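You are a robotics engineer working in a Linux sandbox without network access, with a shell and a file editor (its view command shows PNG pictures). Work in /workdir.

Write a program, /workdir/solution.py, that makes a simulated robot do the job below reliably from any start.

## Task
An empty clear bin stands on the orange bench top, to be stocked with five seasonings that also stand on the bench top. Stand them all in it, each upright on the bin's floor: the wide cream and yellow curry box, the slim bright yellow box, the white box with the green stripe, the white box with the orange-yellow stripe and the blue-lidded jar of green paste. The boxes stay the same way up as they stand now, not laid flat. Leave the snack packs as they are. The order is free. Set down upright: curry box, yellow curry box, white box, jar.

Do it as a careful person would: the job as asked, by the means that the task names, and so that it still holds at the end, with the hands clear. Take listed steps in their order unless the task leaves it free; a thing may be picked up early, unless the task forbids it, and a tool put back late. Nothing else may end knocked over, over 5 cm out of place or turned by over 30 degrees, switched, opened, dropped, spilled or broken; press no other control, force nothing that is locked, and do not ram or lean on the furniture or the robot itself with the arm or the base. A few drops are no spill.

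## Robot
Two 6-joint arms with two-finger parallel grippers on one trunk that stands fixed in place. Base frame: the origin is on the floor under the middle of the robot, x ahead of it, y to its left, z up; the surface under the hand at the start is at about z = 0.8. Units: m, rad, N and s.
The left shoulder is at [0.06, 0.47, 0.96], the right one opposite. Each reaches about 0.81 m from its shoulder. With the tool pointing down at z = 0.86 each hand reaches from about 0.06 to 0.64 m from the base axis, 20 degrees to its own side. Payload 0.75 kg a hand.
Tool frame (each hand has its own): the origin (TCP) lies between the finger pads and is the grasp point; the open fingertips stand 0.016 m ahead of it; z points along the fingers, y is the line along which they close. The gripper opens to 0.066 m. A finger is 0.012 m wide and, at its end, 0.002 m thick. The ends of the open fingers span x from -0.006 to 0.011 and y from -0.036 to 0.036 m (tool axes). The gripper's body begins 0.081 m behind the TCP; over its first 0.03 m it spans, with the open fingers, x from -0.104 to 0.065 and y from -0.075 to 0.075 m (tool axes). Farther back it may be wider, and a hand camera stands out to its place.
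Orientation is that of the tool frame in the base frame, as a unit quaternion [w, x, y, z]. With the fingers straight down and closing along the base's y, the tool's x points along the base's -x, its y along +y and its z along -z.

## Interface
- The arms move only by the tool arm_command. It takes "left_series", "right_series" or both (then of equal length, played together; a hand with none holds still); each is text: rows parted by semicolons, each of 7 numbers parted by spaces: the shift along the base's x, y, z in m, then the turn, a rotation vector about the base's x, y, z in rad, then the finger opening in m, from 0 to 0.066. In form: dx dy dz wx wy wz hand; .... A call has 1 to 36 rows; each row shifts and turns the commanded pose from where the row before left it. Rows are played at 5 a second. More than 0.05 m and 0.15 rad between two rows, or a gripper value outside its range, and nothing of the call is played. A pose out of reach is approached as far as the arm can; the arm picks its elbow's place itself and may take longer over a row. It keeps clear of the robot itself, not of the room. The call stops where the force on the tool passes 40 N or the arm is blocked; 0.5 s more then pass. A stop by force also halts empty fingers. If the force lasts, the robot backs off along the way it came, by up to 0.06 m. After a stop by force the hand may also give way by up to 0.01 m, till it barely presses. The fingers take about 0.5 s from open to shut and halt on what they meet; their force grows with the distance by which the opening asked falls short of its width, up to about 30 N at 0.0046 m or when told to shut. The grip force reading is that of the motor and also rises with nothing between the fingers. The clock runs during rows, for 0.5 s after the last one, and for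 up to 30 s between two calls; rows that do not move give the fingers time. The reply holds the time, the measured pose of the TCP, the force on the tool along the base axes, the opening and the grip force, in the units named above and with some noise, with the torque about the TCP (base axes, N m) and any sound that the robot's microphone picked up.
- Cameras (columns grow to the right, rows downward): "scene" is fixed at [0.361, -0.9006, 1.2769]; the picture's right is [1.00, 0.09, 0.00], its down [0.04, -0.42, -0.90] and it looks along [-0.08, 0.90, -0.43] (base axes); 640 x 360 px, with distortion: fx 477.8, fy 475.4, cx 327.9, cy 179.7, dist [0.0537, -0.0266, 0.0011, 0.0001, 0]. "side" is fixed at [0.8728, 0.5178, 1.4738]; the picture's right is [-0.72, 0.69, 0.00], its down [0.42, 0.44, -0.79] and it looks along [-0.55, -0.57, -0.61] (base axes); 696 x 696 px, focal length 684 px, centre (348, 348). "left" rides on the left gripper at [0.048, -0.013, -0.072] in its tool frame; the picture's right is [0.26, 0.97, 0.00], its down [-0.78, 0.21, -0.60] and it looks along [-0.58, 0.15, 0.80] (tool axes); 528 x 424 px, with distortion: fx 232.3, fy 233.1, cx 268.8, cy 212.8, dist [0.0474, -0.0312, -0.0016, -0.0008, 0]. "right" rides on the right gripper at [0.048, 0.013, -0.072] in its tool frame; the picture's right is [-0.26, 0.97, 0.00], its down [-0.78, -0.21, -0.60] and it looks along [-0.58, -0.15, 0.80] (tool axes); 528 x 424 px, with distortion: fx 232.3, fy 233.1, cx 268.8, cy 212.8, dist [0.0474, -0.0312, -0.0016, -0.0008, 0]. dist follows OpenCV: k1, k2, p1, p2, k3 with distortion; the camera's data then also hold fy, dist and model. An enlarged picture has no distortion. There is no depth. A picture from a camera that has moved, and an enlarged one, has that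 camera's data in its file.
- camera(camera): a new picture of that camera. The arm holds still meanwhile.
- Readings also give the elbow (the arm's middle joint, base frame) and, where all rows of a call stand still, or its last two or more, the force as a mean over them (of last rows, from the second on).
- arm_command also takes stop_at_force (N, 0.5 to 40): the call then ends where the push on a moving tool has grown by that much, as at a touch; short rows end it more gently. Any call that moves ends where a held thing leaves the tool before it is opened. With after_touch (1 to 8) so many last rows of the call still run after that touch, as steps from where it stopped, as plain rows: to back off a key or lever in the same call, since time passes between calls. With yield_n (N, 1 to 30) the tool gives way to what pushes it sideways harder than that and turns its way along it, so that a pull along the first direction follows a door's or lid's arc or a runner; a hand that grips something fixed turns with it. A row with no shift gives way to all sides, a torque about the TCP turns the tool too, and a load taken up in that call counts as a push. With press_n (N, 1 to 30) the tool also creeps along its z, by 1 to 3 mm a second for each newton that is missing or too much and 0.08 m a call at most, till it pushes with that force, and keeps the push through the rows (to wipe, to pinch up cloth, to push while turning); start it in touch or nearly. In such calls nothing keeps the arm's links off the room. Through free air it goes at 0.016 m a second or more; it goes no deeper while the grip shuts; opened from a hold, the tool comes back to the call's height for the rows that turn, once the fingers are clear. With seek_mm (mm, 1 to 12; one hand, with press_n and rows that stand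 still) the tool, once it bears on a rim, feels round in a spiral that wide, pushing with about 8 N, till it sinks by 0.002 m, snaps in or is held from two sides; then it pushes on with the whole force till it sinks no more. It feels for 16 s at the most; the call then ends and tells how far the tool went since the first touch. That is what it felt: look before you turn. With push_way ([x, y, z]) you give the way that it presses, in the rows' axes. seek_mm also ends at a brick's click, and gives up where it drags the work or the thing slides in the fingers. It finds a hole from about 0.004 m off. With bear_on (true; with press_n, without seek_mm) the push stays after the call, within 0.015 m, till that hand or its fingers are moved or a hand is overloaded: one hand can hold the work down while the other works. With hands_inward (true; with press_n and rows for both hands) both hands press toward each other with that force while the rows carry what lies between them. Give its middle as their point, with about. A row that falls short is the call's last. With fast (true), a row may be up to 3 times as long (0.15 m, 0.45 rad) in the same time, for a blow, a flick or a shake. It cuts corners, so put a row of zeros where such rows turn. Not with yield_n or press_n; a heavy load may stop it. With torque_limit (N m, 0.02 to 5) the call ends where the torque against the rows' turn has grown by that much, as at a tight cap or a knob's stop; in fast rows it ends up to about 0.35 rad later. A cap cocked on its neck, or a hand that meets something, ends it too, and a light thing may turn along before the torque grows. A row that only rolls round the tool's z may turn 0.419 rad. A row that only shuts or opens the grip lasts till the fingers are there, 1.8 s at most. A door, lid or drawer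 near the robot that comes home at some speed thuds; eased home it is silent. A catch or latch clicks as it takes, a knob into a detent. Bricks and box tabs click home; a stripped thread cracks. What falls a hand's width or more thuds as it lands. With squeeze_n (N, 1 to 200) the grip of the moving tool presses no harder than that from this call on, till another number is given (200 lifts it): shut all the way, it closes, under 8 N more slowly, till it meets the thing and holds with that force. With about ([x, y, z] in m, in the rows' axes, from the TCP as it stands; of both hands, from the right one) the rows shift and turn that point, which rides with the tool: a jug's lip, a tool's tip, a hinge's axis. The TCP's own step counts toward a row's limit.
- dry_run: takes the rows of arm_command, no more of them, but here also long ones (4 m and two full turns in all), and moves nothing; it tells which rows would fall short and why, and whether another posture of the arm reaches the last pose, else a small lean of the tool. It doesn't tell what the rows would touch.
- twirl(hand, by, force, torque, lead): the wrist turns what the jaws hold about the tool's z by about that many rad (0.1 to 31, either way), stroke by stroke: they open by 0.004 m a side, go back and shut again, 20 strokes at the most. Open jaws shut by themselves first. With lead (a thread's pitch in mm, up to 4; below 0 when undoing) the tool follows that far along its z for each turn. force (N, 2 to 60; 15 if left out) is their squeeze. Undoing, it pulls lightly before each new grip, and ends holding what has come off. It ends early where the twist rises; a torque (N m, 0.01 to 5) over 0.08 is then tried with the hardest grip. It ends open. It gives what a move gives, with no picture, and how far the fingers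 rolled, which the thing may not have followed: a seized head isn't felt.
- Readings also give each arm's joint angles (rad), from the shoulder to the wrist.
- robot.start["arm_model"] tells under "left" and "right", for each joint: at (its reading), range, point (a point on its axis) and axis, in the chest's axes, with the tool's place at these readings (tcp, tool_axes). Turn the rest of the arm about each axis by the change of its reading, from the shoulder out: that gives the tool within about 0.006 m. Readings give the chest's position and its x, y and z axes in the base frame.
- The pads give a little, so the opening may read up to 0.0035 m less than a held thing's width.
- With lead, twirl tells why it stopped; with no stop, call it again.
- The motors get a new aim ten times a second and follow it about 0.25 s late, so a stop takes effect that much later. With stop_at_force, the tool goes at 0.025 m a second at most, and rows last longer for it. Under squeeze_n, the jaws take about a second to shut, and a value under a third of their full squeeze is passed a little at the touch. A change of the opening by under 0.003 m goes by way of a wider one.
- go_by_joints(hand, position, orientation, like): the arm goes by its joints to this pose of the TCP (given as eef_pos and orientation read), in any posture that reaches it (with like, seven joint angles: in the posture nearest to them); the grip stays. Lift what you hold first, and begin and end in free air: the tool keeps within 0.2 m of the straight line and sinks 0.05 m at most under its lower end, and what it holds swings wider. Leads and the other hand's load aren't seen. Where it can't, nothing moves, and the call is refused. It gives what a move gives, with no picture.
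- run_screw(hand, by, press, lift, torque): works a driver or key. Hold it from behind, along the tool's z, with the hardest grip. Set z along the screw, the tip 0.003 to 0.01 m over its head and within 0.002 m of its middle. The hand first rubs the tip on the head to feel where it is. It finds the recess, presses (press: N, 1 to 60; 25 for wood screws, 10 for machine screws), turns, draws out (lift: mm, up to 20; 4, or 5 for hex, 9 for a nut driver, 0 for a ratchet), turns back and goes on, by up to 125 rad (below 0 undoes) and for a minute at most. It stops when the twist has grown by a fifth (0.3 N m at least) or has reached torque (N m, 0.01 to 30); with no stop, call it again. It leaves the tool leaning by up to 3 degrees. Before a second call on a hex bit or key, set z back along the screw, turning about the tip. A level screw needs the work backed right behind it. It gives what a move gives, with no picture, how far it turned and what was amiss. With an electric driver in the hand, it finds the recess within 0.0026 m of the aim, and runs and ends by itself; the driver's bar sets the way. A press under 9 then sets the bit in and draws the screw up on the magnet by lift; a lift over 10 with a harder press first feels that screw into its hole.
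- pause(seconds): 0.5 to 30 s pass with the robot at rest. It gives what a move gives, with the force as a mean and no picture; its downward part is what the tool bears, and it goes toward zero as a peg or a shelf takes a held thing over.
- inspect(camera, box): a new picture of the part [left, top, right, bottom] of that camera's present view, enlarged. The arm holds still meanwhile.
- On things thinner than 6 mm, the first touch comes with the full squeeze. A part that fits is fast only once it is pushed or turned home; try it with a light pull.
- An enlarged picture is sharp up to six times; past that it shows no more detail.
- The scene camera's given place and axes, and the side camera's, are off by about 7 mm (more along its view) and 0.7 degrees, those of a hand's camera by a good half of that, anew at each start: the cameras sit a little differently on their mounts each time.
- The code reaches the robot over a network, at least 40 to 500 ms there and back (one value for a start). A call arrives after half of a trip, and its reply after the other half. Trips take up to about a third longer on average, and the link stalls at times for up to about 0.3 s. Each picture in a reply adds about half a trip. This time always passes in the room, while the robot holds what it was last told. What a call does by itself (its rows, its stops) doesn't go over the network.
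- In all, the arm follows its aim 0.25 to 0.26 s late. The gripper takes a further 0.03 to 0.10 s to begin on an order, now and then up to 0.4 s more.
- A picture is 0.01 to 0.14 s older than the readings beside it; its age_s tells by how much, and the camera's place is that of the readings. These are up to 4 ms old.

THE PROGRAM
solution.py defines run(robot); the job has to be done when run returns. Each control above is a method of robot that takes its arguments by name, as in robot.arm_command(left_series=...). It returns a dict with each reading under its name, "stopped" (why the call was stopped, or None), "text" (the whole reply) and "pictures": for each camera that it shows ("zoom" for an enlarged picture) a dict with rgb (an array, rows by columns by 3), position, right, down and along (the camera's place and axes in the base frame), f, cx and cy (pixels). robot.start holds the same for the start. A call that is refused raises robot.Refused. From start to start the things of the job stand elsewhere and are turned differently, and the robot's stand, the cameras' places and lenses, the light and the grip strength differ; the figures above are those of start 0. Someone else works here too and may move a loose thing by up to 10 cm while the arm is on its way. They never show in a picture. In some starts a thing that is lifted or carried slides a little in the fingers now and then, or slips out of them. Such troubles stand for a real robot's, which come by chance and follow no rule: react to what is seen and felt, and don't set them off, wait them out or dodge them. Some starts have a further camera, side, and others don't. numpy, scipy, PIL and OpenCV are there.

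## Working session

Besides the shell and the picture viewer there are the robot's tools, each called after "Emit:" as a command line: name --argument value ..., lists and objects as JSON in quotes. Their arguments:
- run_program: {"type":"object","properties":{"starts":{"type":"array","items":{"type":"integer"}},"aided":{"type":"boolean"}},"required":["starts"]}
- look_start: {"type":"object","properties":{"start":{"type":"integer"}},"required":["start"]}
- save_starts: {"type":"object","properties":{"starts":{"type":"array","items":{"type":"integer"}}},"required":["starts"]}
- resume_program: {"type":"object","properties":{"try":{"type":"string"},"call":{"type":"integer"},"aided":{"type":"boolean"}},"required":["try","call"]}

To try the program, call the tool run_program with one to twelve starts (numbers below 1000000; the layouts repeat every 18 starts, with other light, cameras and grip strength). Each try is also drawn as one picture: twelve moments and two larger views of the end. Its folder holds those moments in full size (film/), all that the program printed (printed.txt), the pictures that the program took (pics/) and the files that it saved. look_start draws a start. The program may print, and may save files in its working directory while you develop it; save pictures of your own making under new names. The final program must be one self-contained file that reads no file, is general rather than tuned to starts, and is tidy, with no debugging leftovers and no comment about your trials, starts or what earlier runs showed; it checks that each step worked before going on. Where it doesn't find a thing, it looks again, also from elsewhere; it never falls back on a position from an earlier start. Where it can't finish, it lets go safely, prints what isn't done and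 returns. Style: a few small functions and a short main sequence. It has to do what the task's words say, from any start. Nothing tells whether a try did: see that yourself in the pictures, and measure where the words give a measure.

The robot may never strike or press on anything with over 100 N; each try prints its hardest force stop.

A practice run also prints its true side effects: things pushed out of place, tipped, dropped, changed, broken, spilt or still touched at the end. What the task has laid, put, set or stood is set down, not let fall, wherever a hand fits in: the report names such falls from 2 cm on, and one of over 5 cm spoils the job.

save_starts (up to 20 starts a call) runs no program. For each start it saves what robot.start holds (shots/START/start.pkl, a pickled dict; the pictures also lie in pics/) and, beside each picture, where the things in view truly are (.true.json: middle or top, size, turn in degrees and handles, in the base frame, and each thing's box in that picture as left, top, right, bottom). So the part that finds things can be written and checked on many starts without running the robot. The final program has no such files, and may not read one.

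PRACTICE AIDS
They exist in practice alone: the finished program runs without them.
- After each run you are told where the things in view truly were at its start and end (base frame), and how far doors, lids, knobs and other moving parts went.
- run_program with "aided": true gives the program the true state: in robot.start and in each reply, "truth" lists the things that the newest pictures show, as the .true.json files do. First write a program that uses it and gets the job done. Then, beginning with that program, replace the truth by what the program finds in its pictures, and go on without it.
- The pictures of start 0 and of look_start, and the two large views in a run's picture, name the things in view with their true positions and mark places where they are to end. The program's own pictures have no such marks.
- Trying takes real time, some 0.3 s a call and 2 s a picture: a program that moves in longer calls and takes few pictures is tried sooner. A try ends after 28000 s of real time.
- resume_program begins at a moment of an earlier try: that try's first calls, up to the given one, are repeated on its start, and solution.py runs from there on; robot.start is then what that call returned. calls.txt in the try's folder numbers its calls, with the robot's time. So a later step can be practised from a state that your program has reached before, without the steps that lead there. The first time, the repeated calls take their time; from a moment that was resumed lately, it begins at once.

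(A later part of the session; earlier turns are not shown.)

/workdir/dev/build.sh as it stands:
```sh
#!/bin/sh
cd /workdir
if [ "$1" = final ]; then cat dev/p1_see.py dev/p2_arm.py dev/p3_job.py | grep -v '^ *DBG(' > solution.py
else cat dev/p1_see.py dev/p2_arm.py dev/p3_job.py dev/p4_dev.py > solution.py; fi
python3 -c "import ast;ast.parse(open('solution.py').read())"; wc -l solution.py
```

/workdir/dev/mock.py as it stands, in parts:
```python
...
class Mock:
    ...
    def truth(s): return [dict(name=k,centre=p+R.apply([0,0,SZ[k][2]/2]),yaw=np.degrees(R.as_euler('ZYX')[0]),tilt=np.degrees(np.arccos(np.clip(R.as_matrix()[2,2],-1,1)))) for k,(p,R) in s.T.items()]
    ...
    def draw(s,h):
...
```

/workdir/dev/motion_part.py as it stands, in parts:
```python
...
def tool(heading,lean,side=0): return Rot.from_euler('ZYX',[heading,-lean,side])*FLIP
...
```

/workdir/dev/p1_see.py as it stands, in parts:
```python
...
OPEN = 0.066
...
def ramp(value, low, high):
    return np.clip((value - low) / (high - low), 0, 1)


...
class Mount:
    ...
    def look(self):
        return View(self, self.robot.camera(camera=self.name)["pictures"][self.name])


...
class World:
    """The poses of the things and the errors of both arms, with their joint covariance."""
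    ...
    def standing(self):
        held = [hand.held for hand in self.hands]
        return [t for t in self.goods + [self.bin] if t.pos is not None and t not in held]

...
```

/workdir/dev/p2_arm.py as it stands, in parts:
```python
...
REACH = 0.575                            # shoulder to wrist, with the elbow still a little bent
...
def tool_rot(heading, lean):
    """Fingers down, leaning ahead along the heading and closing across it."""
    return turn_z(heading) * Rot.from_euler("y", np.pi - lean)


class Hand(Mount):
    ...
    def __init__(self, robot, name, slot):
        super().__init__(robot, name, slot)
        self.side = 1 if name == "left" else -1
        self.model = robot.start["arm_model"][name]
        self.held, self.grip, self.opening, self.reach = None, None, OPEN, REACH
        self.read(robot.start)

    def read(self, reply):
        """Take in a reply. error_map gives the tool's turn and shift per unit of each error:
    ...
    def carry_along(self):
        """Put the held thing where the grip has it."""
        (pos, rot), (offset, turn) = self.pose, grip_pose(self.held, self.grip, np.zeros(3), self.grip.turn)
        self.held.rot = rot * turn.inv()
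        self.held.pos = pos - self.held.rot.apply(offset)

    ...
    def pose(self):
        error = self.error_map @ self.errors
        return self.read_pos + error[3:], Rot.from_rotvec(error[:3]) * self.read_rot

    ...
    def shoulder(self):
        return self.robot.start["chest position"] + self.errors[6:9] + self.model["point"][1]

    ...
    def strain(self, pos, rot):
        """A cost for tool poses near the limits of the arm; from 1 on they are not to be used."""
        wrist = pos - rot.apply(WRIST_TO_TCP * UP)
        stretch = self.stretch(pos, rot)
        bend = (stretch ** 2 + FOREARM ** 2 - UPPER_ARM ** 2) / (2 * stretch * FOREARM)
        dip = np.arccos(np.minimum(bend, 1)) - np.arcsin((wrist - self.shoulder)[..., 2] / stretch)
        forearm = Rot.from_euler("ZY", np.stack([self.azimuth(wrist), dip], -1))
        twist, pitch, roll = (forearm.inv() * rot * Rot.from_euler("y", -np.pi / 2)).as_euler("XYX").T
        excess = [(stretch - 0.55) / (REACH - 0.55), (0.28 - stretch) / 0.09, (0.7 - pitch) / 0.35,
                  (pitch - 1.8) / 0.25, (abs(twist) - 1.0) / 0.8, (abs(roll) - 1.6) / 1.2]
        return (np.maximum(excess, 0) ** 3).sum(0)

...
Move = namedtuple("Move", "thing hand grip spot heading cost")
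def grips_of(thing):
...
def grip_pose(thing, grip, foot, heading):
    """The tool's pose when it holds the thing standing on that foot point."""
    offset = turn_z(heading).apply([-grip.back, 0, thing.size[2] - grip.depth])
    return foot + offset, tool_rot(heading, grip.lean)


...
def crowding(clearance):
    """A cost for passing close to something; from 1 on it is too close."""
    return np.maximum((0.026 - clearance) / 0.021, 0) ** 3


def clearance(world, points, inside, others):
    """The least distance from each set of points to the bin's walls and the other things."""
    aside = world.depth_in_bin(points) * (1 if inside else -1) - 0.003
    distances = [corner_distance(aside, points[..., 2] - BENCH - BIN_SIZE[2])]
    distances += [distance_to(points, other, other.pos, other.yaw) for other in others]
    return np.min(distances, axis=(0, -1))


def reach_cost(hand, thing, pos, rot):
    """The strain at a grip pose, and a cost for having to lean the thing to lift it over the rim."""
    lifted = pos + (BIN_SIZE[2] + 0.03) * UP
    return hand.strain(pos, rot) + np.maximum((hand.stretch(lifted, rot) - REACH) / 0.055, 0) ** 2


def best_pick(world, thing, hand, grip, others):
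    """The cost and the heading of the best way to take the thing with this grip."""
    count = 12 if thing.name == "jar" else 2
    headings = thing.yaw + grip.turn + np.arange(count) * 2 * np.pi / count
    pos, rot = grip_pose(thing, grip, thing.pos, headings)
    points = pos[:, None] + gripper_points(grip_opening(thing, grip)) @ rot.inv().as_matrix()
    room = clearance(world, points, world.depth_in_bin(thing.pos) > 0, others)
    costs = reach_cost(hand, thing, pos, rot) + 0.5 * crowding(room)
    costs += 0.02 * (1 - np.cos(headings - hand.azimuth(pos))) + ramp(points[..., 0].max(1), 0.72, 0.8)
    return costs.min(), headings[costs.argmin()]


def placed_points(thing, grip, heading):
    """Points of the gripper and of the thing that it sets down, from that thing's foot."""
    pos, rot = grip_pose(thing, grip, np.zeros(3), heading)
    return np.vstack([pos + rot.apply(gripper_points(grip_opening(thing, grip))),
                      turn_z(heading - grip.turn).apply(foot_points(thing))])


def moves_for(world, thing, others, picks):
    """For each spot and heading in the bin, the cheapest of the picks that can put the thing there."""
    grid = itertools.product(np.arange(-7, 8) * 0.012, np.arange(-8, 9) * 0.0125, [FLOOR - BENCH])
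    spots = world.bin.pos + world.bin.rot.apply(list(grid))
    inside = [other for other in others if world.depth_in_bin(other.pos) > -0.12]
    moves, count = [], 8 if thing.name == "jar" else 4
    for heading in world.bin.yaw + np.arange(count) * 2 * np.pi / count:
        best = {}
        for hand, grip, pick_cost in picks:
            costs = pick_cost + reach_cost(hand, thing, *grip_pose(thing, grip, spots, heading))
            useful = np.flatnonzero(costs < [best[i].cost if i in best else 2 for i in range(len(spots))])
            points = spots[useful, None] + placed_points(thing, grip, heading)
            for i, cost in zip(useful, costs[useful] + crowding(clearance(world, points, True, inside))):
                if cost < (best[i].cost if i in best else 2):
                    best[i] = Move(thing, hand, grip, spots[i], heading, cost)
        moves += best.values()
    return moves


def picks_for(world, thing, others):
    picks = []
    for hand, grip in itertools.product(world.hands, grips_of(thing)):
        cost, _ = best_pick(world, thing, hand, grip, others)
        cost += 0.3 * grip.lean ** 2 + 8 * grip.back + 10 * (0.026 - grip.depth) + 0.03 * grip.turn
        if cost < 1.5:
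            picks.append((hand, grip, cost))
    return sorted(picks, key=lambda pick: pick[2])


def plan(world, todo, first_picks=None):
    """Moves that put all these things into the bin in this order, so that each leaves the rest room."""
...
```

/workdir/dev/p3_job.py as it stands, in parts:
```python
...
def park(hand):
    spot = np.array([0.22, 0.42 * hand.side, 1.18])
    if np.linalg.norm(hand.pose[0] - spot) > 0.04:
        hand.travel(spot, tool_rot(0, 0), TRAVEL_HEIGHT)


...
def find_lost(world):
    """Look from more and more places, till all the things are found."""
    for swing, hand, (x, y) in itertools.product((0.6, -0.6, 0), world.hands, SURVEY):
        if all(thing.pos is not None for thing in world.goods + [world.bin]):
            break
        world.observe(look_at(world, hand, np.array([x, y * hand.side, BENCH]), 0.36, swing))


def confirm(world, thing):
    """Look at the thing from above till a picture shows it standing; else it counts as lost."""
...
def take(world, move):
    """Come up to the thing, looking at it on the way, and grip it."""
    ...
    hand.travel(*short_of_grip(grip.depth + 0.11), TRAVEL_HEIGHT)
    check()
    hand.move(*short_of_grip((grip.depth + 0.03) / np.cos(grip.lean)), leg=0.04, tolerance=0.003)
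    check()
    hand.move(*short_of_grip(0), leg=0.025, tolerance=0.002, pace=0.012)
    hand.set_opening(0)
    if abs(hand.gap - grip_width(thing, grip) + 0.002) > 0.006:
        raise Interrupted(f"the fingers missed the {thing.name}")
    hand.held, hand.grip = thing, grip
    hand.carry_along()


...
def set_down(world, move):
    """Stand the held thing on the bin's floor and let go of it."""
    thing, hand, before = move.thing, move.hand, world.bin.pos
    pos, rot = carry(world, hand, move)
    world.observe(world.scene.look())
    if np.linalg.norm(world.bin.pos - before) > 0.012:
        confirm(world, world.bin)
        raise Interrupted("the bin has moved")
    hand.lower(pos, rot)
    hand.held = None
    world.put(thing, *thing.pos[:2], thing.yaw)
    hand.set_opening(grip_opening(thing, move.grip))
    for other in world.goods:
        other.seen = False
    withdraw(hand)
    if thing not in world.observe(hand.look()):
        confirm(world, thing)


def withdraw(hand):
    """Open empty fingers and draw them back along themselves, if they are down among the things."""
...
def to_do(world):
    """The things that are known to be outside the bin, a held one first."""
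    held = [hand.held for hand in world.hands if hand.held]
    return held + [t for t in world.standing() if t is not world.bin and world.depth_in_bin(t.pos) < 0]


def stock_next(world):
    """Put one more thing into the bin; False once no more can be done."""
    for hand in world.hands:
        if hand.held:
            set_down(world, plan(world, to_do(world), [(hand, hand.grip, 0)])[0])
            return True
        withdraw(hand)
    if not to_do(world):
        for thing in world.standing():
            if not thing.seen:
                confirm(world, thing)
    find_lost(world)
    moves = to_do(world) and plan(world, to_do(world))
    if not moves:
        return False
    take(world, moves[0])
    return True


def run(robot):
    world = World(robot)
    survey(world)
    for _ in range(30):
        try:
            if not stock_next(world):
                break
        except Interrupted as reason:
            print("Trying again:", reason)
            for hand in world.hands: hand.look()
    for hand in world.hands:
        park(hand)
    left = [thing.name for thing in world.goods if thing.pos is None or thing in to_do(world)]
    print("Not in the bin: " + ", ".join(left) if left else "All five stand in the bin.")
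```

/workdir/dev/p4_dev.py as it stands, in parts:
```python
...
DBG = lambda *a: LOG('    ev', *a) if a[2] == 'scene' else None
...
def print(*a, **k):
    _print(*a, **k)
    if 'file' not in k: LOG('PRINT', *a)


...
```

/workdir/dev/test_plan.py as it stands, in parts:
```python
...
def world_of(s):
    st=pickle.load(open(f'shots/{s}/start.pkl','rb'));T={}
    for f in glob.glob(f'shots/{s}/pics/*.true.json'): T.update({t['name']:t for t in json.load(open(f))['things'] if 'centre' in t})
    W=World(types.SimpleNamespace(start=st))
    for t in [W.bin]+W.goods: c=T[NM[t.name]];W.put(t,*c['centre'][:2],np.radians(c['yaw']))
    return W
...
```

```bash
cd /workdir; cat dev/mock.py; cat dev/test_plan.py; cat dev/replay.py; cat dev/pics.py; cat dev/events.py; ls runs
```

```text
"""Ideal arms and a flat-colour renderer, to run the program's logic offline. usage: mock.py START [trouble ...]"""
import os;os.environ['OMP_NUM_THREADS']=os.environ['OPENBLAS_NUM_THREADS']='1'
import sys,pickle,json,glob,itertools,time,numpy as np,cv2
from scipy.spatial.transform import Rotation as Rot
sys.path.insert(0,'/workdir');import solution as S
cv2.setNumThreads(1)
SZ={'curry box':(.125,.027,.072),'wasabi box':(.045,.03,.115),'five-spice box':(.105,.03,.07),'ginger powder box':(.105,.03,.07),'chive paste jar':(.062,.062,.122),'empty bin':(.238,.275,.1)}
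COL={'curry box':((180,170,100),(170,130,100)),'wasabi box':((170,165,55),(150,140,15)),'five-spice box':((185,190,178),(150,125,115)),'ginger powder box':((185,190,178),(150,125,115))}
CUBE=np.array(list(itertools.product((-.5,.5),(-.5,.5),(0,1))))
FACES=[[1,3,7,5],[0,2,6,4],[0,1,3,2],[4,5,7,6],[0,1,5,4],[2,3,7,6]]
RING=np.c_[np.cos(np.arange(24)*np.pi/12),np.sin(np.arange(24)*np.pi/12),np.zeros(24)]
class Refused(Exception): pass
class Mock:
    Refused=Refused
    def __init__(s,n,troubles=()):
        st=pickle.load(open(f'/workdir/shots/{n}/start.pkl','rb'));T={}
        for f in glob.glob(f'/workdir/shots/{n}/pics/*.true.json'): T.update({t['name']:t for t in json.load(open(f))['things'] if 'centre' in t})
        s.T={k:[np.r_[T[k]['centre'][:2],.8],S.turn_z(np.radians(T[k]['yaw']))] for k in SZ}
        s.st,s.t,s.H,s.notes,s.room,s.troubles,s.rng=st,0,{},[],{},list(troubles),np.random.default_rng(n)
        for h in('left','right'):
            p,R=np.array(st[h+'_eef_pos']),Rot.from_quat(np.roll(st[h+'_orientation'],-1));pic=st['pictures'][h]
            s.H[h]=dict(p=p,R=R,gap=.066,held=None,mp=R.inv().apply(pic['position']-p),mR=R.inv()*Rot.from_matrix(np.array([pic[k] for k in('right','down','along')]).T),pic=pic,carried=0)
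        s.start=dict(st,pictures={h:s.draw(h) for h in s.H},truth=s.truth())
    def truth(s): return [dict(name=k,centre=p+R.apply([0,0,SZ[k][2]/2]),yaw=np.degrees(R.as_euler('ZYX')[0]),tilt=np.degrees(np.arccos(np.clip(R.as_matrix()[2,2],-1,1)))) for k,(p,R) in s.T.items()]
    def reply(s,stopped=None):
        r=dict(time=s.t,stopped=stopped,text='',pictures={})
        for h,a in s.H.items(): r.update({h+'_eef_pos':a['p'].tolist(),h+'_orientation':np.roll(a['R'].as_quat(),1).tolist(),h+'_finger_gap':a['gap'],h+'_joint angles':s.st[h+'_joint angles'],h+'_wrist_force':[0,0,0],h+'_grasp_force':0})
        return r
    def draw(s,h):
        a=s.H[h];pic=dict(a['pic']);eye=a['p']+a['R'].apply(a['mp']);A=(a['R']*a['mR']).as_matrix();f=np.array([pic['f'],pic['fy']]);c=np.array([pic['cx'],pic['cy']])
        u=np.stack(np.meshgrid(np.arange(528),np.arange(424)),-1);d=np.concatenate([(u-c)/f,np.ones((424,528,1))],-1)@A.T
        g=eye+d*((.8-eye[2])/np.minimum(d[...,2:],-1e-6));im=np.where(((g[...,0]>.2)&(g[...,0]<.77)&(abs(g[...,1])<.64))[...,None],(175,80,25),(95,98,95)).astype(np.uint8)
        def px(P): L=(P-eye)@A;return np.clip((L[:,:2]/np.maximum(L[:,2:],.004)*f+c)*16,-2e5,2e5).astype(np.int32)
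        def poly(P,col):
            if ((P-eye)@A)[:,2].max()>.01: cv2.fillConvexPoly(im,cv2.convexHull(px(P)),col,cv2.LINE_AA,4)
        p,R=s.T['empty bin'];C=p+R.apply(np.maximum(CUBE*SZ['empty bin'],[-9,-9,.004]))
        for i,j in itertools.combinations(range(8),2):
            if bin(i^j).count('1')==1:
                P=np.linspace(C[i],C[j],40);P=P[((P-eye)@A)[:,2]>.02]
                if len(P)>1: cv2.line(im,*map(tuple,px(P[[0,-1]]).tolist()),(160,140,120),2,cv2.LINE_AA,4)
        def fingers():
            for sd in(-1,1):
                P=[[x,sd*(a['gap']/2+y),z] for z,xs,ys in((.014,(-.006,.007),(.0005,.002)),(-.055,(-.026,.03),(.0005,.034))) for x in xs for y in ys]
                poly(a['p']+a['R'].apply(P),(18,18,18))
        for k in sorted(list(SZ)[:5],key=lambda k:(k==a['held'],-np.linalg.norm(s.T[k][0]+s.T[k][1].apply([0,0,SZ[k][2]/2])-eye))):
            p,R=s.T[k]
            if k==a['held']: fingers()
            if 'jar' in k:
                poly(p+R.apply(np.r_[RING*.031,RING*.031+[0,0,.095],RING*.024+[0,0,.107]]),(75,80,30));poly(p+R.apply(np.r_[RING*.0255+[0,0,.107],RING*.0255+[0,0,.122]]),(65,70,140))
            else:
                C=p+R.apply(CUBE*SZ[k])
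                for i,F in enumerate(FACES):
                    if (C[F].mean(0)-C.mean(0))@(eye-C[F[0]])>0: poly(C[F],COL[k][int(i>0)])
        if not a['held']: fingers()
        im=np.clip(im+s.rng.normal(0,2,im.shape),0,255).astype(np.uint8)
        pic.update(rgb=im,position=eye,right=A[:,0],down=A[:,1],along=A[:,2],dist=[0]*5);return pic
    def camera(s,camera): s.t+=.3;return dict(time=s.t,pictures={camera:s.draw(camera)},truth=s.truth())
    def base(s,p): b,R=s.T['empty bin'];return .804 if (abs(R.inv().apply(p-b))[:2]<np.array(SZ['empty bin'][:2])/2).all() else .8
    def drop(s,a,lie=None):
        k,a['held']=a['held'],None;p,R=s.T[k];z=s.base(p);tilt=np.degrees(np.arccos(np.clip(R.as_matrix()[2,2],-1,1)))
        if p[2]-z>.003 or p[2]-z<-.004 or tilt>3: s.notes.append('%s fell %d mm tilt %d'%(k,(p[2]-z)*1e3,tilt))
        Y=S.turn_z(R.as_euler('ZYX')[0]);s.T[k]=[np.r_[p[:2],z],Y]
        if lie: s.T[k]=[np.r_[p[:2],z+SZ[k][1]/2],Y*Rot.from_euler('x',np.pi/2)]
    def trouble(s,kind,k):
        for t in s.troubles:
            if t.split(':')[0]==kind and t.split(':')[1] in k: s.troubles.remove(t);s.notes.append('trouble '+t);return t.split(':')[2:]+['']
    def check(s,a):
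        P=a['p']+a['R'].apply(S.gripper_points(a['gap']))
        if a['held']: k=a['held'];P=np.r_[P,s.T[k][0]+s.T[k][1].apply(np.r_[RING*.031] if 'jar' in k else CUBE*SZ[k])]
        for k,(p,R) in s.T.items():
            if k==a['held']: continue
            L=R.inv().apply(P-p)-[0,0,SZ[k][2]/2];q=abs(L)-np.array(SZ[k])/2
            if 'jar' in k: q=np.c_[np.hypot(L[:,0],L[:,1])-np.where(L[:,2]>.035,.0255,.031),q[:,2]]
            if 'bin' in k: q=np.c_[abs(q[:,:2].max(1))-.0025,q[:,2]]
            d=(np.linalg.norm(np.maximum(q,0),axis=1)+np.minimum(q.max(1),0)).min()
            if a['gap']>.02 and d<s.room.get(k,(9,))[0]: s.room[k]=(d,round(s.t))
    def arm_command(s,**kw):
        h=[x for x in s.H if x+'_series' in kw][0];a=s.H[h];rows=np.array([[float(v) for v in r.split()] for r in kw[h+'_series'].split(';')]);s.t+=.7
        if len(rows)>36 or np.linalg.norm(rows[:,:3],axis=1).max()>.05 or np.linalg.norm(rows[:,3:6],axis=1).max()>.15 or not(0<=rows[0,6]<=.066): raise Refused(str(rows.shape))
        for row in rows:
            s.t+=.2;p,R=a['p']+row[:3],Rot.from_rotvec(row[3:6])*a['R']
            if np.linalg.norm(p-R.apply([0,0,.2])-[.06,.47 if h=='left' else -.47,.96])>.604: s.notes.append('short at %d'%s.t);break
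            a['p'],a['R']=p,R
            if a['held'] and row[6]>a['gap']: s.drop(a)
            if not a['held']:
                a['gap']=row[6]
                for k in list(SZ)[:5]:
                    q,Q=s.T[k];L=Q.inv().apply(p-q);top=q+Q.apply([0,0,SZ[k][2]])
                    if np.linalg.norm(p-top)<.09 and (t:=s.trouble('move',k)): s.T[k][0]=q+[float(t[0]),float(t[1]),0]
                    if row[6]==0 and (abs(L[:2])<np.array(SZ[k][:2])/2).all() and 0<L[2]<SZ[k][2]+.004:
                        y=abs(Q.inv().apply(R.apply([0,1,0])));a['gap']=(.051 if L[2]>.1 else .062)-.001 if 'jar' in k else SZ[k][y.argmax()]-.001
                        a['held'],a['rel'],a['carried']=k,(R.inv().apply(q-p),R.inv()*Q),0
            if k:=a['held']:
                a['carried']+=np.linalg.norm(row[:3])
                if a['carried']>.2 and (t:=s.trouble('slide',k)):
                    G=Rot.from_euler('y',float(t[1]),degrees=True);a['rel']=(G.apply(a['rel'][0]+R.inv().apply([0,0,-float(t[0])])),G*a['rel'][1])
                if a['carried']>.25 and (t:=s.trouble('bin',k)): s.T['empty bin'][0]=s.T['empty bin'][0]+[float(t[0]),float(t[1]),0]
                s.T[k]=[p+R.apply(a['rel'][0]),R*a['rel'][1]]
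                for t in s.troubles:
                    if t.startswith('drop') and t.split(':')[1] in k and a['carried']>float(t.split(':')[2]):
                        s.drop(a,s.trouble('drop',k)[1]);a['gap']=0;return s.reply('the held thing left the tool')
            if row[6]>0 or a['held']: s.check(a)
        return s.reply()
if __name__=='__main__':
    n=int(sys.argv[1]);m=Mock(n,sys.argv[2:]);t0=time.time();S.run(m,f'/tmp/mock{n}.txt',False)
    pickle.dump((m.start,S.SPY[0].calls),open(f'/tmp/mock{n}.pkl','wb'))
    print(n,'cpu %d robot %d calls %d pics %d'%(time.time()-t0,m.t,len(S.SPY[0].calls),sum(c[0]=='camera' for c in S.SPY[0].calls)),'in bin',sum(m.base(p)>.801 and R.as_matrix()[2,2]>.99 for k,(p,R) in m.T.items() if 'bin' not in k),m.notes,{k[:2]:(round(d*1e3),t) for k,(d,t) in m.room.items()})
import os;os.environ['OMP_NUM_THREADS']=os.environ['OPENBLAS_NUM_THREADS']='1'
import sys,pickle,time,types,json,glob,warnings
exec(open('dev/p1_see.py').read()+open('dev/p2_arm.py').read())
NM={'curry box':'curry box','first white box':'five-spice box','second white box':'ginger powder box','slim yellow box':'wasabi box','jar':'chive paste jar','bin':'empty bin'}
def world_of(s):
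    st=pickle.load(open(f'shots/{s}/start.pkl','rb'));T={}
    for f in glob.glob(f'shots/{s}/pics/*.true.json'): T.update({t['name']:t for t in json.load(open(f))['things'] if 'centre' in t})
    W=World(types.SimpleNamespace(start=st))
    for t in [W.bin]+W.goods: c=T[NM[t.name]];W.put(t,*c['centre'][:2],np.radians(c['yaw']))
    return W
if __name__=='__main__':
  for s in map(int,sys.argv[1:]):
    W=world_of(s);t0=time.time();out=[];todo=list(W.goods)
    while todo:
        P=plan(W,todo)
        if not P: out.append('FAIL '+todo[0].name);todo.pop(0);continue
        m=P[0];others=[t for t in W.goods if t is not m.thing]
        room=clearance(W,(m.spot+placed_points(m.thing,m.grip,m.heading))[None],True,others)[0]
        p,R=grip_pose(m.thing,m.grip,m.spot,m.heading)
        out.append('%s %s l%d d%d b%d c%.2f rm%d r%d'%(m.thing.name[:2],m.hand.name[0],round(np.degrees(m.grip.lean)),m.grip.depth*1e3,m.grip.back*1e3,m.cost,room*1e3,m.hand.stretch(p,R)*1e3))
        W.put(m.thing,*m.spot[:2],m.heading-m.grip.turn);todo.remove(m.thing)
    print(s,'%.0fs'%(time.time()-t0),'|'.join(out),flush=True)
"""Replays the pictures of a logged run through the present perception code."""
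import os;os.environ['OMP_NUM_THREADS']=os.environ['OPENBLAS_NUM_THREADS']='1'
import sys;sys.path[:0]=['/workdir','/workdir/dev']
import pickle,re,types,copy,numpy as np,cv2
import solution as S
from mont import *
cv2.setNumThreads(1)
def replay(d,hook=None,upto=10**9,pre=None):
    st,C=pickle.load(open(f'/workdir/runs/{d}/log.pkl','rb'));txt=open(f'/workdir/runs/{d}/log.txt').read()
    W=S.World(types.SimpleNamespace(start=st));H={h.name:h for h in W.hands+[W.scene]};S.SPY[0]=types.SimpleNamespace(calls=[]);S.TRUTH.clear()
    for h,m in zip(W.hands,re.findall(r'shift (.*)',txt)):
        if m!='None': h.camera_shift=np.array(m.strip('[]').split(),float)/1e3
    done=0;plan=None
    def advance(n):
        nonlocal done
        for nm,k,r in C[done:n]:
            S.TRUTH.update({t['name']:t for t in r.get('truth') or [] if 'centre' in t})
            if nm=='arm_command': H['left' if 'left_series' in k else 'right'].read(r)
        done=max(done,n)
    last=0
    for l in txt.split('\n'):
        if m:=re.match(r'  #(\d+)',l): last=int(m[1])
        elif m:=re.match(r'plan (..) (.) l(\d+) d(\d+) b(\d+) t(\d+)',l): plan=m
        elif l=='== set_down':
            advance(last);h=H['left' if plan[2]=='l' else 'right'];h.held=[t for t in W.goods if t.name[:2]==plan[1]][0]
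            h.grip=S.Grip(np.radians(int(plan[3])),int(plan[4])/1e3,int(plan[5])/1e3,np.radians(int(plan[6])));h.carry_along()
        elif l=='== let_go' or 'slipped' in l:
            advance(last)
            for h in W.hands:
                if t:=h.held:
                    h.held=None;W.put(t,*t.pos[:2],t.yaw)
                    if 'slipped' in l: t.pos=None
        elif m:=re.match(r'see #(\d+)',l):
            n=int(m[1])
            if n>upto: break
            advance(n);cam=C[n-1][1]['camera'];pic=C[n-1][2]['pictures'][cam];v=S.View(H[cam],pic);v.n=n
            if pre: pre(W,v)
            seen=W.observe(v)
            if hook: hook(W,v,seen)
    return W
if __name__=='__main__':
    d=sys.argv[1];ns=[int(a) for a in sys.argv[2:]];ims=[]
    def hook(W,v,seen):
        if not ns or v.n in ns: print(v.n,v.mount.name[0],' '.join(S.err(t) for t in seen))
        if v.n in ns: ims.append(overlay(v.pic,v,seen,1,424))
    def pre(W,v):
        S.DBG=(lambda *a:print('   ',*a) if a[5]>.45 else None) if v.n in ns else (lambda *a:None)
        if v.n in ns:
            v.others=[t for t in W.goods if t.pos is not None]
            print('  ev',*['%s%s'%(t.name[:2],np.round(W.try_out(v,t,(8,5,3,2))[1],2)) for t in W.standing()])
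    replay(d,hook,max(ns) if ns else 10**9,pre)
    if ims: montage(ims,'/workdir/dev/m.png',3,1,ns)
import sys,pickle;sys.path.insert(0,'dev')
from mont import *
d=sys.argv[1];st,C=pickle.load(open(f'runs/{d}/log.pkl','rb'))
ns=[int(a) for a in sys.argv[2:]]
montage([list(C[n-1][2]['pictures'].values())[0]['rgb'] for n in ns],'dev/m.png',4 if len(ns)>6 else 3,.75 if len(ns)>6 else 1,ns)
"""Lists moves of things that are not in a hand, and slides of those that are."""
import sys,pickle,numpy as np
from scipy.spatial.transform import Rotation as Rot
for d in sys.argv[1:]:
    st,C=pickle.load(open(f'runs/{d}/log.pkl','rb'));T={};out=[];R=st
    for i,(n,k,r) in enumerate([('',{},st)]+C):
        prev=R
        if 'left_eef_pos' in r: R=r
        for t in r.get('truth') or []:
            if 'centre' not in t or t['name'][:4] not in('curr','wasa','five','ging','chiv','empt'): continue
            c=np.array(t['centre']);nm=t['name'][:2]
            held=[h for h in('left','right') for q in(R,prev) if np.linalg.norm(c-q[h+'_eef_pos'])<.075 and q[h+'_grasp_force']>10 and q[h+'_finger_gap']>.015]
            if nm in T and not held and (np.abs(T[nm][1]-c).max()>.0025 or t['tilt']>2>=T[nm][2]):
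                out.append('%s#%d-%d%s%s dist%d'%(nm,T[nm][0],i,((c-T[nm][1])*1e3).round().astype(int).tolist(),' T%d'%t['tilt'] if t['tilt']>1 else '',1e3*min(np.linalg.norm(c-R[h+'_eef_pos']) for h in('left','right'))))
            T[nm]=(i,c,t['tilt'])
    print(d,' '.join(out).replace(', ',','))
003_start0
004_start0
004_start1
004_start10
004_start4
005_start0
006_start1
006_start2
006_start3
006_start4
006_start5
006_start6
007_start1
007_start2
007_start3
007_start4
007_start5
007_start6
```

View /workdir/start0/pics/000_side.png

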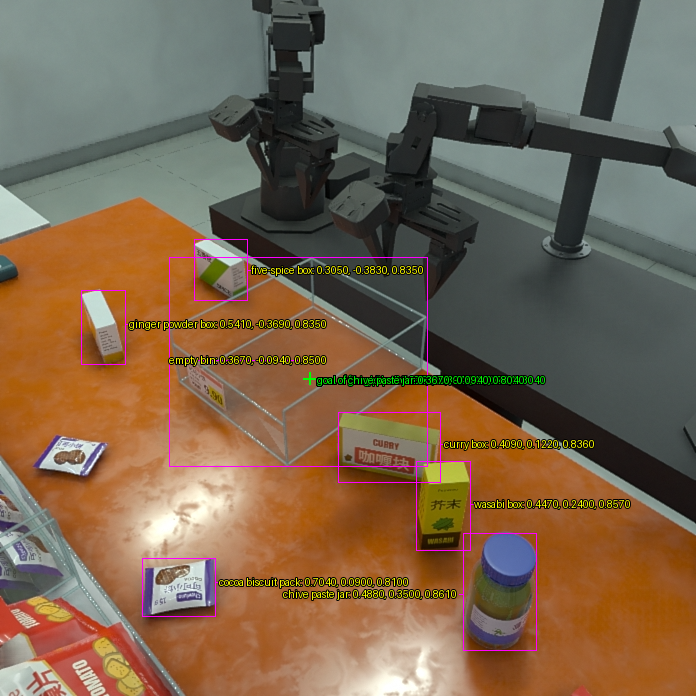

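```bash
cd /workdir; cat > /tmp/lay.py <<'E'
import sys;sys.path.insert(0,'/workdir/dev');sys.argv=sys.argv[:1]
exec(open('/workdir/dev/test_plan.py').read().split("if __name__")[0])
for s in range(18):
    W=world_of(s)
    print(s,' '.join('%s(%d,%d,%d)'%(t.name[:2],*(t.pos[:2]*1e3),np.degrees(t.yaw)) for t in [W.bin]+W.goods))
W=world_of(14)
for t in W.goods:
    print(t.name)
    others=[o for o in W.goods if o is not t]
    for h in W.hands:
        print(' ',h.name,h.shoulder.round(3),' '.join('l%d d%d b%d:%.1f'%(round(np.degrees(g.lean)),g.depth*1e3,g.back*1e3,best_pick(W,t,h,g,others)[0]) for g in grips_of(t) if best_pick(W,t,h,g,others)[0]<6))
E
python3 /tmp/lay.py
```

```text
0 bi(367,-94,92) cu(409,122,121) fi(305,-383,-89) se(541,-369,74) sl(447,240,-39) ja(488,350,-174)
1 bi(359,-38,91) cu(417,144,-14) fi(349,-414,-164) se(379,-322,138) sl(533,280,149) ja(436,293,-160)
2 bi(356,-40,-2) cu(332,323,-83) fi(363,-295,93) se(492,-270,-26) sl(543,152,60) ja(459,325,-69)
3 bi(359,-183,-6) cu(316,71,-3) fi(318,-429,-118) se(553,-325,66) sl(578,126,-100) ja(383,218,-38)
4 bi(394,-43,83) cu(336,168,137) fi(253,-367,91) se(419,-401,119) sl(490,172,-29) ja(374,417,-109)
5 bi(423,-72,87) cu(262,154,134) fi(340,-419,-140) se(569,-360,-104) sl(523,126,-51) ja(534,317,-131)
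6 bi(439,-108,-1) cu(379,174,-62) fi(284,-391,14) se(414,-346,-58) sl(480,200,-104) ja(389,380,105)
7 bi(344,-7,95) cu(334,299,88) fi(268,-359,-71) se(415,-389,-158) sl(522,240,66) ja(485,322,153)
8 bi(386,-112,4) cu(485,125,-70) fi(366,-477,-145) se(538,-329,31) sl(588,172,-91) ja(444,322,107)
9 bi(404,1,-96) cu(327,330,-134) fi(306,-387,55) se(503,-358,-165) sl(507,188,-124) ja(524,320,-87)
10 bi(365,-42,176) cu(262,233,122) fi(282,-345,-139) se(372,-290,88) sl(363,263,-138) ja(516,248,128)
11 bi(455,-47,78) cu(335,203,-28) fi(349,-253,-175) se(358,-395,73) sl(450,297,164) ja(539,263,-154)
12 bi(435,-31,1) cu(403,268,174) fi(369,-357,-115) se(560,-321,-100) sl(539,198,47) ja(353,396,-70)
13 bi(345,-14,89) cu(318,178,27) fi(273,-342,58) se(450,-218,52) sl(565,216,6) ja(491,360,37)
14 bi(440,2,-90) cu(281,194,171) fi(392,-206,-65) se(563,-187,-58) sl(482,179,-115) ja(351,457,84)
15 bi(403,-55,9) cu(266,302,-89) fi(321,-289,156) se(346,-409,-163) sl(419,246,93) ja(427,407,130)
16 bi(496,-79,68) cu(315,296,18) fi(358,-298,-177) se(624,-306,-21) sl(539,274,-106) ja(602,373,50)
17 bi(362,-71,-99) cu(293,272,25) fi(275,-307,-34) se(367,-319,-80) sl(462,188,174) ja(380,177,128)
curry box
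  left [0.06 0.47 0.96] l0 d24 b0:0.3 l0 d24 b20:0.0 l0 d12 b0:0.1 l0 d12 b20:0.0 l10 d24 b0:0.1 l10 d24 b20:0.0 l10 d12 b0:0.1 l10 d12 b20:0.0 l20 d24 b0:0.0 l20 d24 b20:0.0 l20 d12 b0:0.0 l20 d12 b20:0.0 l30 d24 b0:0.1 l30 d24 b20:0.0 l30 d12 b0:0.0 l30 d12 b20:0.0
  right [ 0.06 -0.47  0.96] 
first white box
  left [0.06 0.47 0.96] 
  right [ 0.06 -0.47  0.96] l0 d24 b0:0.0 l0 d24 b20:0.0 l0 d12 b0:0.0 l0 d12 b20:0.0 l10 d24 b0:0.0 l10 d24 b20:0.0 l10 d12 b0:0.0 l10 d12 b20:0.0 l20 d24 b0:0.0 l20 d24 b20:0.0 l20 d12 b0:0.0 l20 d12 b20:0.0 l30 d24 b0:0.0 l30 d24 b20:0.1 l30 d12 b0:0.0 l30 d12 b20:0.0
second white box
  left [0.06 0.47 0.96] 
  right [ 0.06 -0.47  0.96] l0 d24 b0:3.0 l0 d24 b20:3.3 l0 d12 b0:3.5 l0 d12 b20:3.8 l10 d24 b0:3.2 l10 d24 b20:3.5 l10 d12 b0:3.3 l10 d12 b20:4.1 l20 d24 b0:4.4 l20 d24 b20:5.1 l20 d12 b0:3.7 l20 d12 b20:4.7 l30 d24 b0:5.8 l30 d12 b0:5.5
slim yellow box
  left [0.06 0.47 0.96] l0 d26 b0:0.0 l0 d26 b0:0.5 l0 d14 b0:0.0 l0 d14 b0:0.2 l10 d26 b0:0.0 l10 d26 b0:0.3 l10 d14 b0:0.0 l10 d14 b0:0.2 l20 d26 b0:0.0 l20 d26 b0:0.2 l20 d14 b0:0.0 l20 d14 b0:0.1 l30 d26 b0:0.0 l30 d26 b0:0.3 l30 d14 b0:0.0 l30 d14 b0:0.2 l40 d26 b0:0.0 l40 d26 b0:2.1 l40 d14 b0:0.0 l40 d14 b0:1.6 l50 d26 b0:0.1 l50 d26 b0:4.7 l50 d14 b0:0.0 l50 d14 b0:4.0
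  right [ 0.06 -0.47  0.96] 
jar
  left [0.06 0.47 0.96] l0 d7 b0:0.0 l10 d7 b0:0.0 l20 d7 b0:0.0 l30 d7 b0:0.0 l40 d7 b0:0.1 l50 d7 b0:0.2
  right [ 0.06 -0.47  0.96] 
```

```bash
cd /workdir; python3 - <<'E'
p='dev/p2_arm.py';s=open(p).read()
s=s.replace('''        """A cost for tool poses near the limits of the arm; from 1 on they are not to be used."""''','''        """A cost for tool poses near the limits of the arm, or so far that it has to lean the tool."""''')
s=s.replace('''        excess = [(stretch - 0.55) / (REACH - 0.55), (0.28 - stretch) / 0.09, (0.7 - pitch) / 0.35,
                  (pitch - 1.8) / 0.25, (abs(twist) - 1.0) / 0.8, (abs(roll) - 1.6) / 1.2]
        return (np.maximum(excess, 0) ** 3).sum(0)''','''        excess = [0.85 * ramp(stretch, 0.55, REACH), (0.28 - stretch) / 0.09, (0.7 - pitch) / 0.35,
                  (pitch - 1.8) / 0.25, (abs(twist) - 1.0) / 0.8, (abs(roll) - 1.6) / 1.2]
        return (np.maximum(excess, 0) ** 3).sum(0) + np.maximum(stretch - REACH, 0) / 0.014''')
s=s.replace('''    costs = reach_cost(hand, thing, pos, rot) + 0.5 * crowding(room)
''','''    costs = reach_cost(hand, thing, pos, rot) + 0.5 * crowding(room) + 9 * (room < 0)
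''')
s=s.replace('''            costs = pick_cost + reach_cost(hand, thing, *grip_pose(thing, grip, spots, heading))
            useful = np.flatnonzero(costs < [best[i].cost if i in best else 2 for i in range(len(spots))])
            points = spots[useful, None] + placed_points(thing, grip, heading)
            for i, cost in zip(useful, costs[useful] + crowding(clearance(world, points, True, inside))):
                if cost < (best[i].cost if i in best else 2):
                    best[i] = Move(thing, hand, grip, spots[i], heading, cost)
''','''            costs = pick_cost + reach_cost(hand, thing, *grip_pose(thing, grip, spots, heading))
            useful = np.flatnonzero(costs < limits)
            points = spots[useful, None] + placed_points(thing, grip, heading)
            for i, cost in zip(useful, costs[useful] + crowding(clearance(world, points, True, inside))):
                if cost < limits[i]:
                    best[i], limits[i] = Move(thing, hand, grip, spots[i], heading, cost), cost
''')
s=s.replace('''        best = {}
        for hand, grip, pick_cost in picks:''','''        best, limits = {}, np.full(len(spots), 1.9 + picks[0][2] if picks else 0)
        for hand, grip, pick_cost in picks:''')
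s=s.replace("        if cost < 1.5:\n","        if cost < 6:\n")
open(p,'w').write(s)
E
cat >> dev/test_plan.py <<'E'
E
sed -i 's/todo=list(W.goods)/todo=[W.goods[int(i)] for i in os.environ.get("ORD","01234")]/' dev/test_plan.py
(python3 dev/test_plan.py 0 3 6 8 14 16 > /tmp/a.txt &  ORD=01243 python3 dev/test_plan.py 0 3 6 8 14 16 > /tmp/b.txt; wait); cat /tmp/a.txt; echo; cat /tmp/b.txt
```

```text
0 12s cu l l20 d12 b0 c0.46 rm14 r546|fi r l0 d24 b0 c0.06 rm19 r536|se r l10 d24 b0 c0.57 rm8 r391|sl l l30 d26 b0 c0.21 rm20 r544|ja l l20 d7 b0 c0.36 rm15 r511
3 12s cu r l30 d24 b20 c0.62 rm22 r387|fi r l0 d24 b0 c0.06 rm19 r405|se r l0 d12 b0 c0.27 rm15 r359|sl l l40 d14 b0 c0.47 rm17 r552|ja l l30 d7 b0 c0.56 rm12 r527
6 10s cu l l20 d12 b0 c1.02 rm9 r564|fi r l0 d24 b0 c0.05 rm24 r525|se r l10 d24 b0 c0.23 rm18 r558|sl l l40 d14 b0 c0.57 rm12 r544|ja l l50 d7 b0 c1.12 rm13 r565
8 12s cu l l20 d12 b0 c0.33 rm16 r552|fi r l10 d24 b0 c0.16 rm15 r536|se r l0 d24 b0 c0.06 rm19 r461|sl l l30 d14 b0 c0.45 rm13 r521|ja l l50 d7 b0 c0.99 rm10 r554
14 12s cu l l20 d24 b0 c0.21 rm17 r553|fi r l0 d24 b0 c0.17 rm15 r544|se r l10 d12 b0 c3.03 rm14 r570|sl l l20 d26 b0 c0.49 rm11 r549|ja l l0 d7 b0 c0.27 rm17 r526
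16 7s cu l l20 d12 b20 c1.13 rm7 r554|fi r l0 d24 b0 c0.15 rm15 r539|se r l20 d12 b0 c0.41 rm19 r558|sl l l40 d14 b0 c0.50 rm17 r541|ja l l40 d7 b0 c1.14 rm6 r519

0 12s cu l l20 d12 b0 c0.46 rm14 r546|fi r l0 d24 b0 c0.06 rm19 r536|se r l10 d24 b0 c0.57 rm8 r391|ja l l20 d7 b0 c0.36 rm15 r511|sl l l30 d26 b0 c0.21 rm20 r544
3 11s cu r l30 d24 b20 c0.62 rm22 r398|fi r l0 d24 b0 c0.06 rm19 r405|se r l0 d24 b0 c0.17 rm15 r356|ja l l30 d7 b0 c0.56 rm12 r527|sl l l40 d14 b0 c0.88 rm10 r559
6 10s cu l l20 d12 b0 c1.02 rm9 r564|fi r l0 d24 b0 c0.08 rm19 r518|se r l0 d12 b0 c0.28 rm15 r457|ja l l40 d7 b0 c0.40 rm25 r539|sl l l30 d26 b0 c0.95 rm7 r547
8 12s cu l l20 d12 b0 c0.33 rm16 r552|fi r l10 d24 b0 c0.16 rm15 r536|se r l0 d24 b0 c0.06 rm19 r480|ja l l50 d7 b0 c0.99 rm10 r554|sl l l30 d14 b0 c0.45 rm13 r521
14 11s cu l l20 d24 b0 c0.21 rm17 r553|fi r l0 d24 b0 c0.17 rm15 r544|se r l10 d12 b0 c3.03 rm14 r570|ja l l0 d7 b0 c0.27 rm17 r526|sl l l20 d14 b0 c0.46 rm16 r521
16 7s cu l l20 d12 b20 c1.13 rm7 r554|fi r l0 d24 b0 c0.15 rm15 r539|se r l20 d12 b0 c0.41 rm19 r558|ja l l40 d7 b0 c0.49 rm15 r543|sl l l30 d26 b0 c1.59 rm7 r569
```

```bash
cd /workdir; python3 - <<'E'
p='dev/p3_job.py';s=open(p).read()
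s=s.replace('''    hand.held, hand.grip = thing, grip
    hand.carry_along()
''','''    lean = -(hand.pose[1] * tool_rot(0, 0).inv()).as_euler("ZYX")[1]
    hand.held, hand.grip = thing, grip._replace(lean=lean)
    hand.way_back = Move(thing, hand, hand.grip, thing.pos, thing.yaw + turn, 0)
    hand.carry_along()
''')
i=s.index('def stock_next')
s=s[:i]+'''def stock_next(world):
    """Do the next step of the job; False once no more can be done."""
    for hand in world.hands:
        if hand.held:
            moves = world.bin.pos is not None and plan(world, to_do(world), [(hand, hand.grip, 0)])
            set_down(world, moves[0] if moves else hand.way_back)
            return True
        withdraw(hand)
    if not to_do(world):
        for thing in world.standing():
            if not thing.seen:
                confirm(world, thing)
    find_lost(world)
    todo = to_do(world) if world.bin.pos is not None else []
    for first in range(len(todo)):
        moves = plan(world, todo[first:])
        if moves:
            take(world, moves[0])
            return True
    return False


def finish(world, hand):
    """Stand what the hand may still hold back where it was, and move the hand clear."""
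    if hand.held:
        set_down(world, hand.way_back)
    withdraw(hand)
    park(hand)


def attempt(step, world, *args):
    try:
        return step(world, *args)
    except Interrupted as reason:
        print("Step given up:", reason)
        DBG(*[hand.look() for hand in world.hands + [world.scene]])
        return True


def run(robot):
    world = World(robot)
    attempt(survey, world)
    for _ in range(30):
        if not attempt(stock_next, world):
            break
    for hand in world.hands:
        attempt(finish, world, hand)
    left = [thing.name for thing in world.goods if thing.pos is None or thing in to_do(world)]
    print("Not in the bin: " + ", ".join(left) if left else "All five stand in the bin.")
'''
s=s.replace('''    if np.linalg.norm(world.bin.pos - before) > 0.012:''','''    if move is not hand.way_back and np.linalg.norm(world.bin.pos - before) > 0.012:''')
open(p,'w').write(s)
p='dev/p2_arm.py';s=open(p).read()
s=s.replace('''        self.held, self.grip, self.opening, self.reach = None, None, OPEN, REACH
''','''        self.held, self.grip, self.way_back = None, None, None
        self.opening, self.reach = OPEN, REACH
''')
open(p,'w').write(s)
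p='dev/mock.py';s=open(p).read()
s=s.replace("s.start=dict(st,pictures={h:s.draw(h) for h in s.H},truth=s.truth())","s.start=dict(st,pictures=dict({h:s.draw(h) for h in s.H},scene=st['pictures']['scene']),truth=s.truth())")
s=s.replace("pictures={camera:s.draw(camera)}","pictures={camera:s.draw(camera) if camera in s.H else dict(s.st['pictures'][camera],rgb=s.st['pictures'][camera]['rgb']*0+90)}")
open(p,'w').write(s)
E
dev/build.sh; (python3 dev/mock.py 14 > /tmp/a.txt 2>&1 & python3 dev/mock.py 16 move:chive:-0.05:0.03 drop:wasabi:0.05 > /tmp/b.txt 2>&1; wait); cat /tmp/a.txt /tmp/b.txt
```

```text
1005 solution.py
All five stand in the bin.
14 cpu 37 robot 230 calls 200 pics 30 in bin 5 ['curry box fell -4 mm tilt 0', 'ginger powder box fell -4 mm tilt 2', 'five-spice box fell -5 mm tilt 0', 'wasabi box fell -4 mm tilt 0', 'chive paste jar fell -4 mm tilt 0'] {'cu': (14, 138), 'wa': (14, 183), 'fi': (15, 138), 'gi': (13, 105), 'ch': (5, 220), 'em': (10, 183)}
Step given up: the slim yellow box slipped out
Step given up: the jar is not where it was
Not in the bin: slim yellow box
16 cpu 49 robot 340 calls 289 pics 64 in bin 5 ['curry box fell -4 mm tilt 0', 'five-spice box fell -4 mm tilt 0', 'ginger powder box fell -4 mm tilt 0', 'trouble drop:wasabi:0.05', 'wasabi box fell 61 mm tilt 0', 'wasabi box fell -4 mm tilt 0', 'trouble move:chive:-0.05:0.03', 'chive paste jar fell -5 mm tilt 0'] {'cu': (14, 37), 'wa': (2, 242), 'fi': (14, 241), 'gi': (15, 113), 'ch': (5, 247), 'em': (11, 247)}
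```

```bash
cd /workdir; grep -v '^  #\|move res\|in hand' /tmp/mock16.txt | tail -60 | cut -c1-220
```

```text
== take
see #129 l: cu(1,1,0,1) fi(0,0,1,-1) se(-1,1,1,0) sl(0,-1,0,0) ja(-1,-1,0) bi(0,-1,-2,0)
see #132 l: cu(0,3,0,1) fi(0,1,1,-1) se(0,1,1,1) sl(0,-1,0,0)
plan sl l l30 d14 b0 t0 c0.49 @402,-41 h338|ja l l40 d7 b0 t0 c0.74 @392,-102 h293
== set_down
PRINT Step given up: the slim yellow box slipped out
see #147 l: ja(-1,-1,0)
see #149 l: ja(-1,-1,0) sl(0,0,0,-2)
plan sl l l40 d14 b0 t0 c0.51 @410,-57 h338|ja l l30 d7 b0 t0 c0.71 @410,-57 h293
== take
see #152 l: sl(0,0,1,0) ja(-1,-2,0)
see #155 l: sl(0,-1,0,0) ja(-1,-2,0)
plan sl l l40 d14 b0 t0 c0.14 @410,-58 h338|ja l l30 d7 b0 t0 c0.71 @410,-58 h293
== set_down
    ev bin track scene 1 0.0 0.0 0.0
see #167 s: 
== let_go sl(-2,4,-165,0 T5) res [-0.  -0.  -2.5]
see #180 l: cu(0,0,-1,0) fi(-1,1,1,-1) se(0,0,1,1) sl(-1,1,1,0) bi(2,0,-2,0)
plan ja l l40 d7 b0 t0 c1.50 @412,-57 h292
== take
see #184 l: ja(-1,-1,0)
see #187 l: 
== confirm
see #191 l: ja(0,-1,0)
PRINT Step given up: the jar is not where it was
plan ja l l40 d7 b0 t0 c1.51 @412,-57 h292
== take
see #197 l: ja(-1,-1,0)
see #200 l: ja(0,-1,0)
plan ja l l40 d7 b0 t0 c1.16 @412,-57 h293
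== set_down
    ev bin track scene 1 0.0 0.0 0.0
see #212 s: 
== let_go ja(0,0,-158) res [ 0.   0.  -3.1]
see #225 l: cu(0,-1,0,0) se(-1,1,1,0) ja(-1,2,0) bi(1,-2,-2,0)
== confirm
see #231 r: fi(0,-1,1,0) se(-1,0,1,0) ja(0,-1,-1) bi(1,0,-2,0)
== confirm
see #233 r: fi(0,0,1,0) se(-1,0,1,0) ja(0,-1,-1) bi(1,0,-2,0)
see #236 r: cu(1,0,0,0) fi(1,-1,1,0) se(0,0,1,0) ja(1,-1,-1) bi(1,1,-2,0)
see #240 r: cu(1,0,0,0) fi(0,0,1,-1) se(0,1,1,0) ja(1,-1,-1) bi(2,0,-2,0)
see #243 l: 
see #245 l: 
see #247 l: cu(1,0,0,0) ja(0,0,-1) bi(2,-1,-2,0)
see #251 r: fi(0,-1,1,1) se(0,-1,1,-1) ja(1,0,-1) bi(2,0,-2,0)
see #253 r: bi(2,0,-2,0)
see #255 r: cu(2,0,0,0) fi(1,-1,1,0) se(0,0,1,0) ja(0,0,-1) bi(1,1,-2,0)
see #260 l: cu(2,1,0,0) se(0,0,1,0) ja(1,0,-1) bi(1,0,-2,0)
see #262 l: 
see #264 l: se(0,0,1,1) ja(0,0,-1) bi(1,-1,-2,0)
see #268 r: fi(0,-1,1,-1) ja(0,-1,-1)
see #270 r: se(0,-1,1,0) bi(1,0,-2,0)
see #272 r: cu(1,0,0,-1) fi(0,0,1,-1) se(1,0,1,-1) ja(0,0,-1) bi(2,0,-2,0)
see #275 l: 
see #277 l: cu(1,1,0,0)
see #279 l: cu(0,1,0,0) se(1,0,1,1) ja(1,1,-1) bi(1,-1,-2,0)
see #283 r: se(1,0,1,1)
see #285 r: cu(1,0,0,0) fi(0,-1,1,0) se(0,0,1,0)
see #287 r: cu(2,2,0,-2) fi(0,-1,1,0) se(0,0,1,-1) ja(1,-1,-1) bi(1,0,-2,0)
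PRINT Not in the bin: slim yellow box
```

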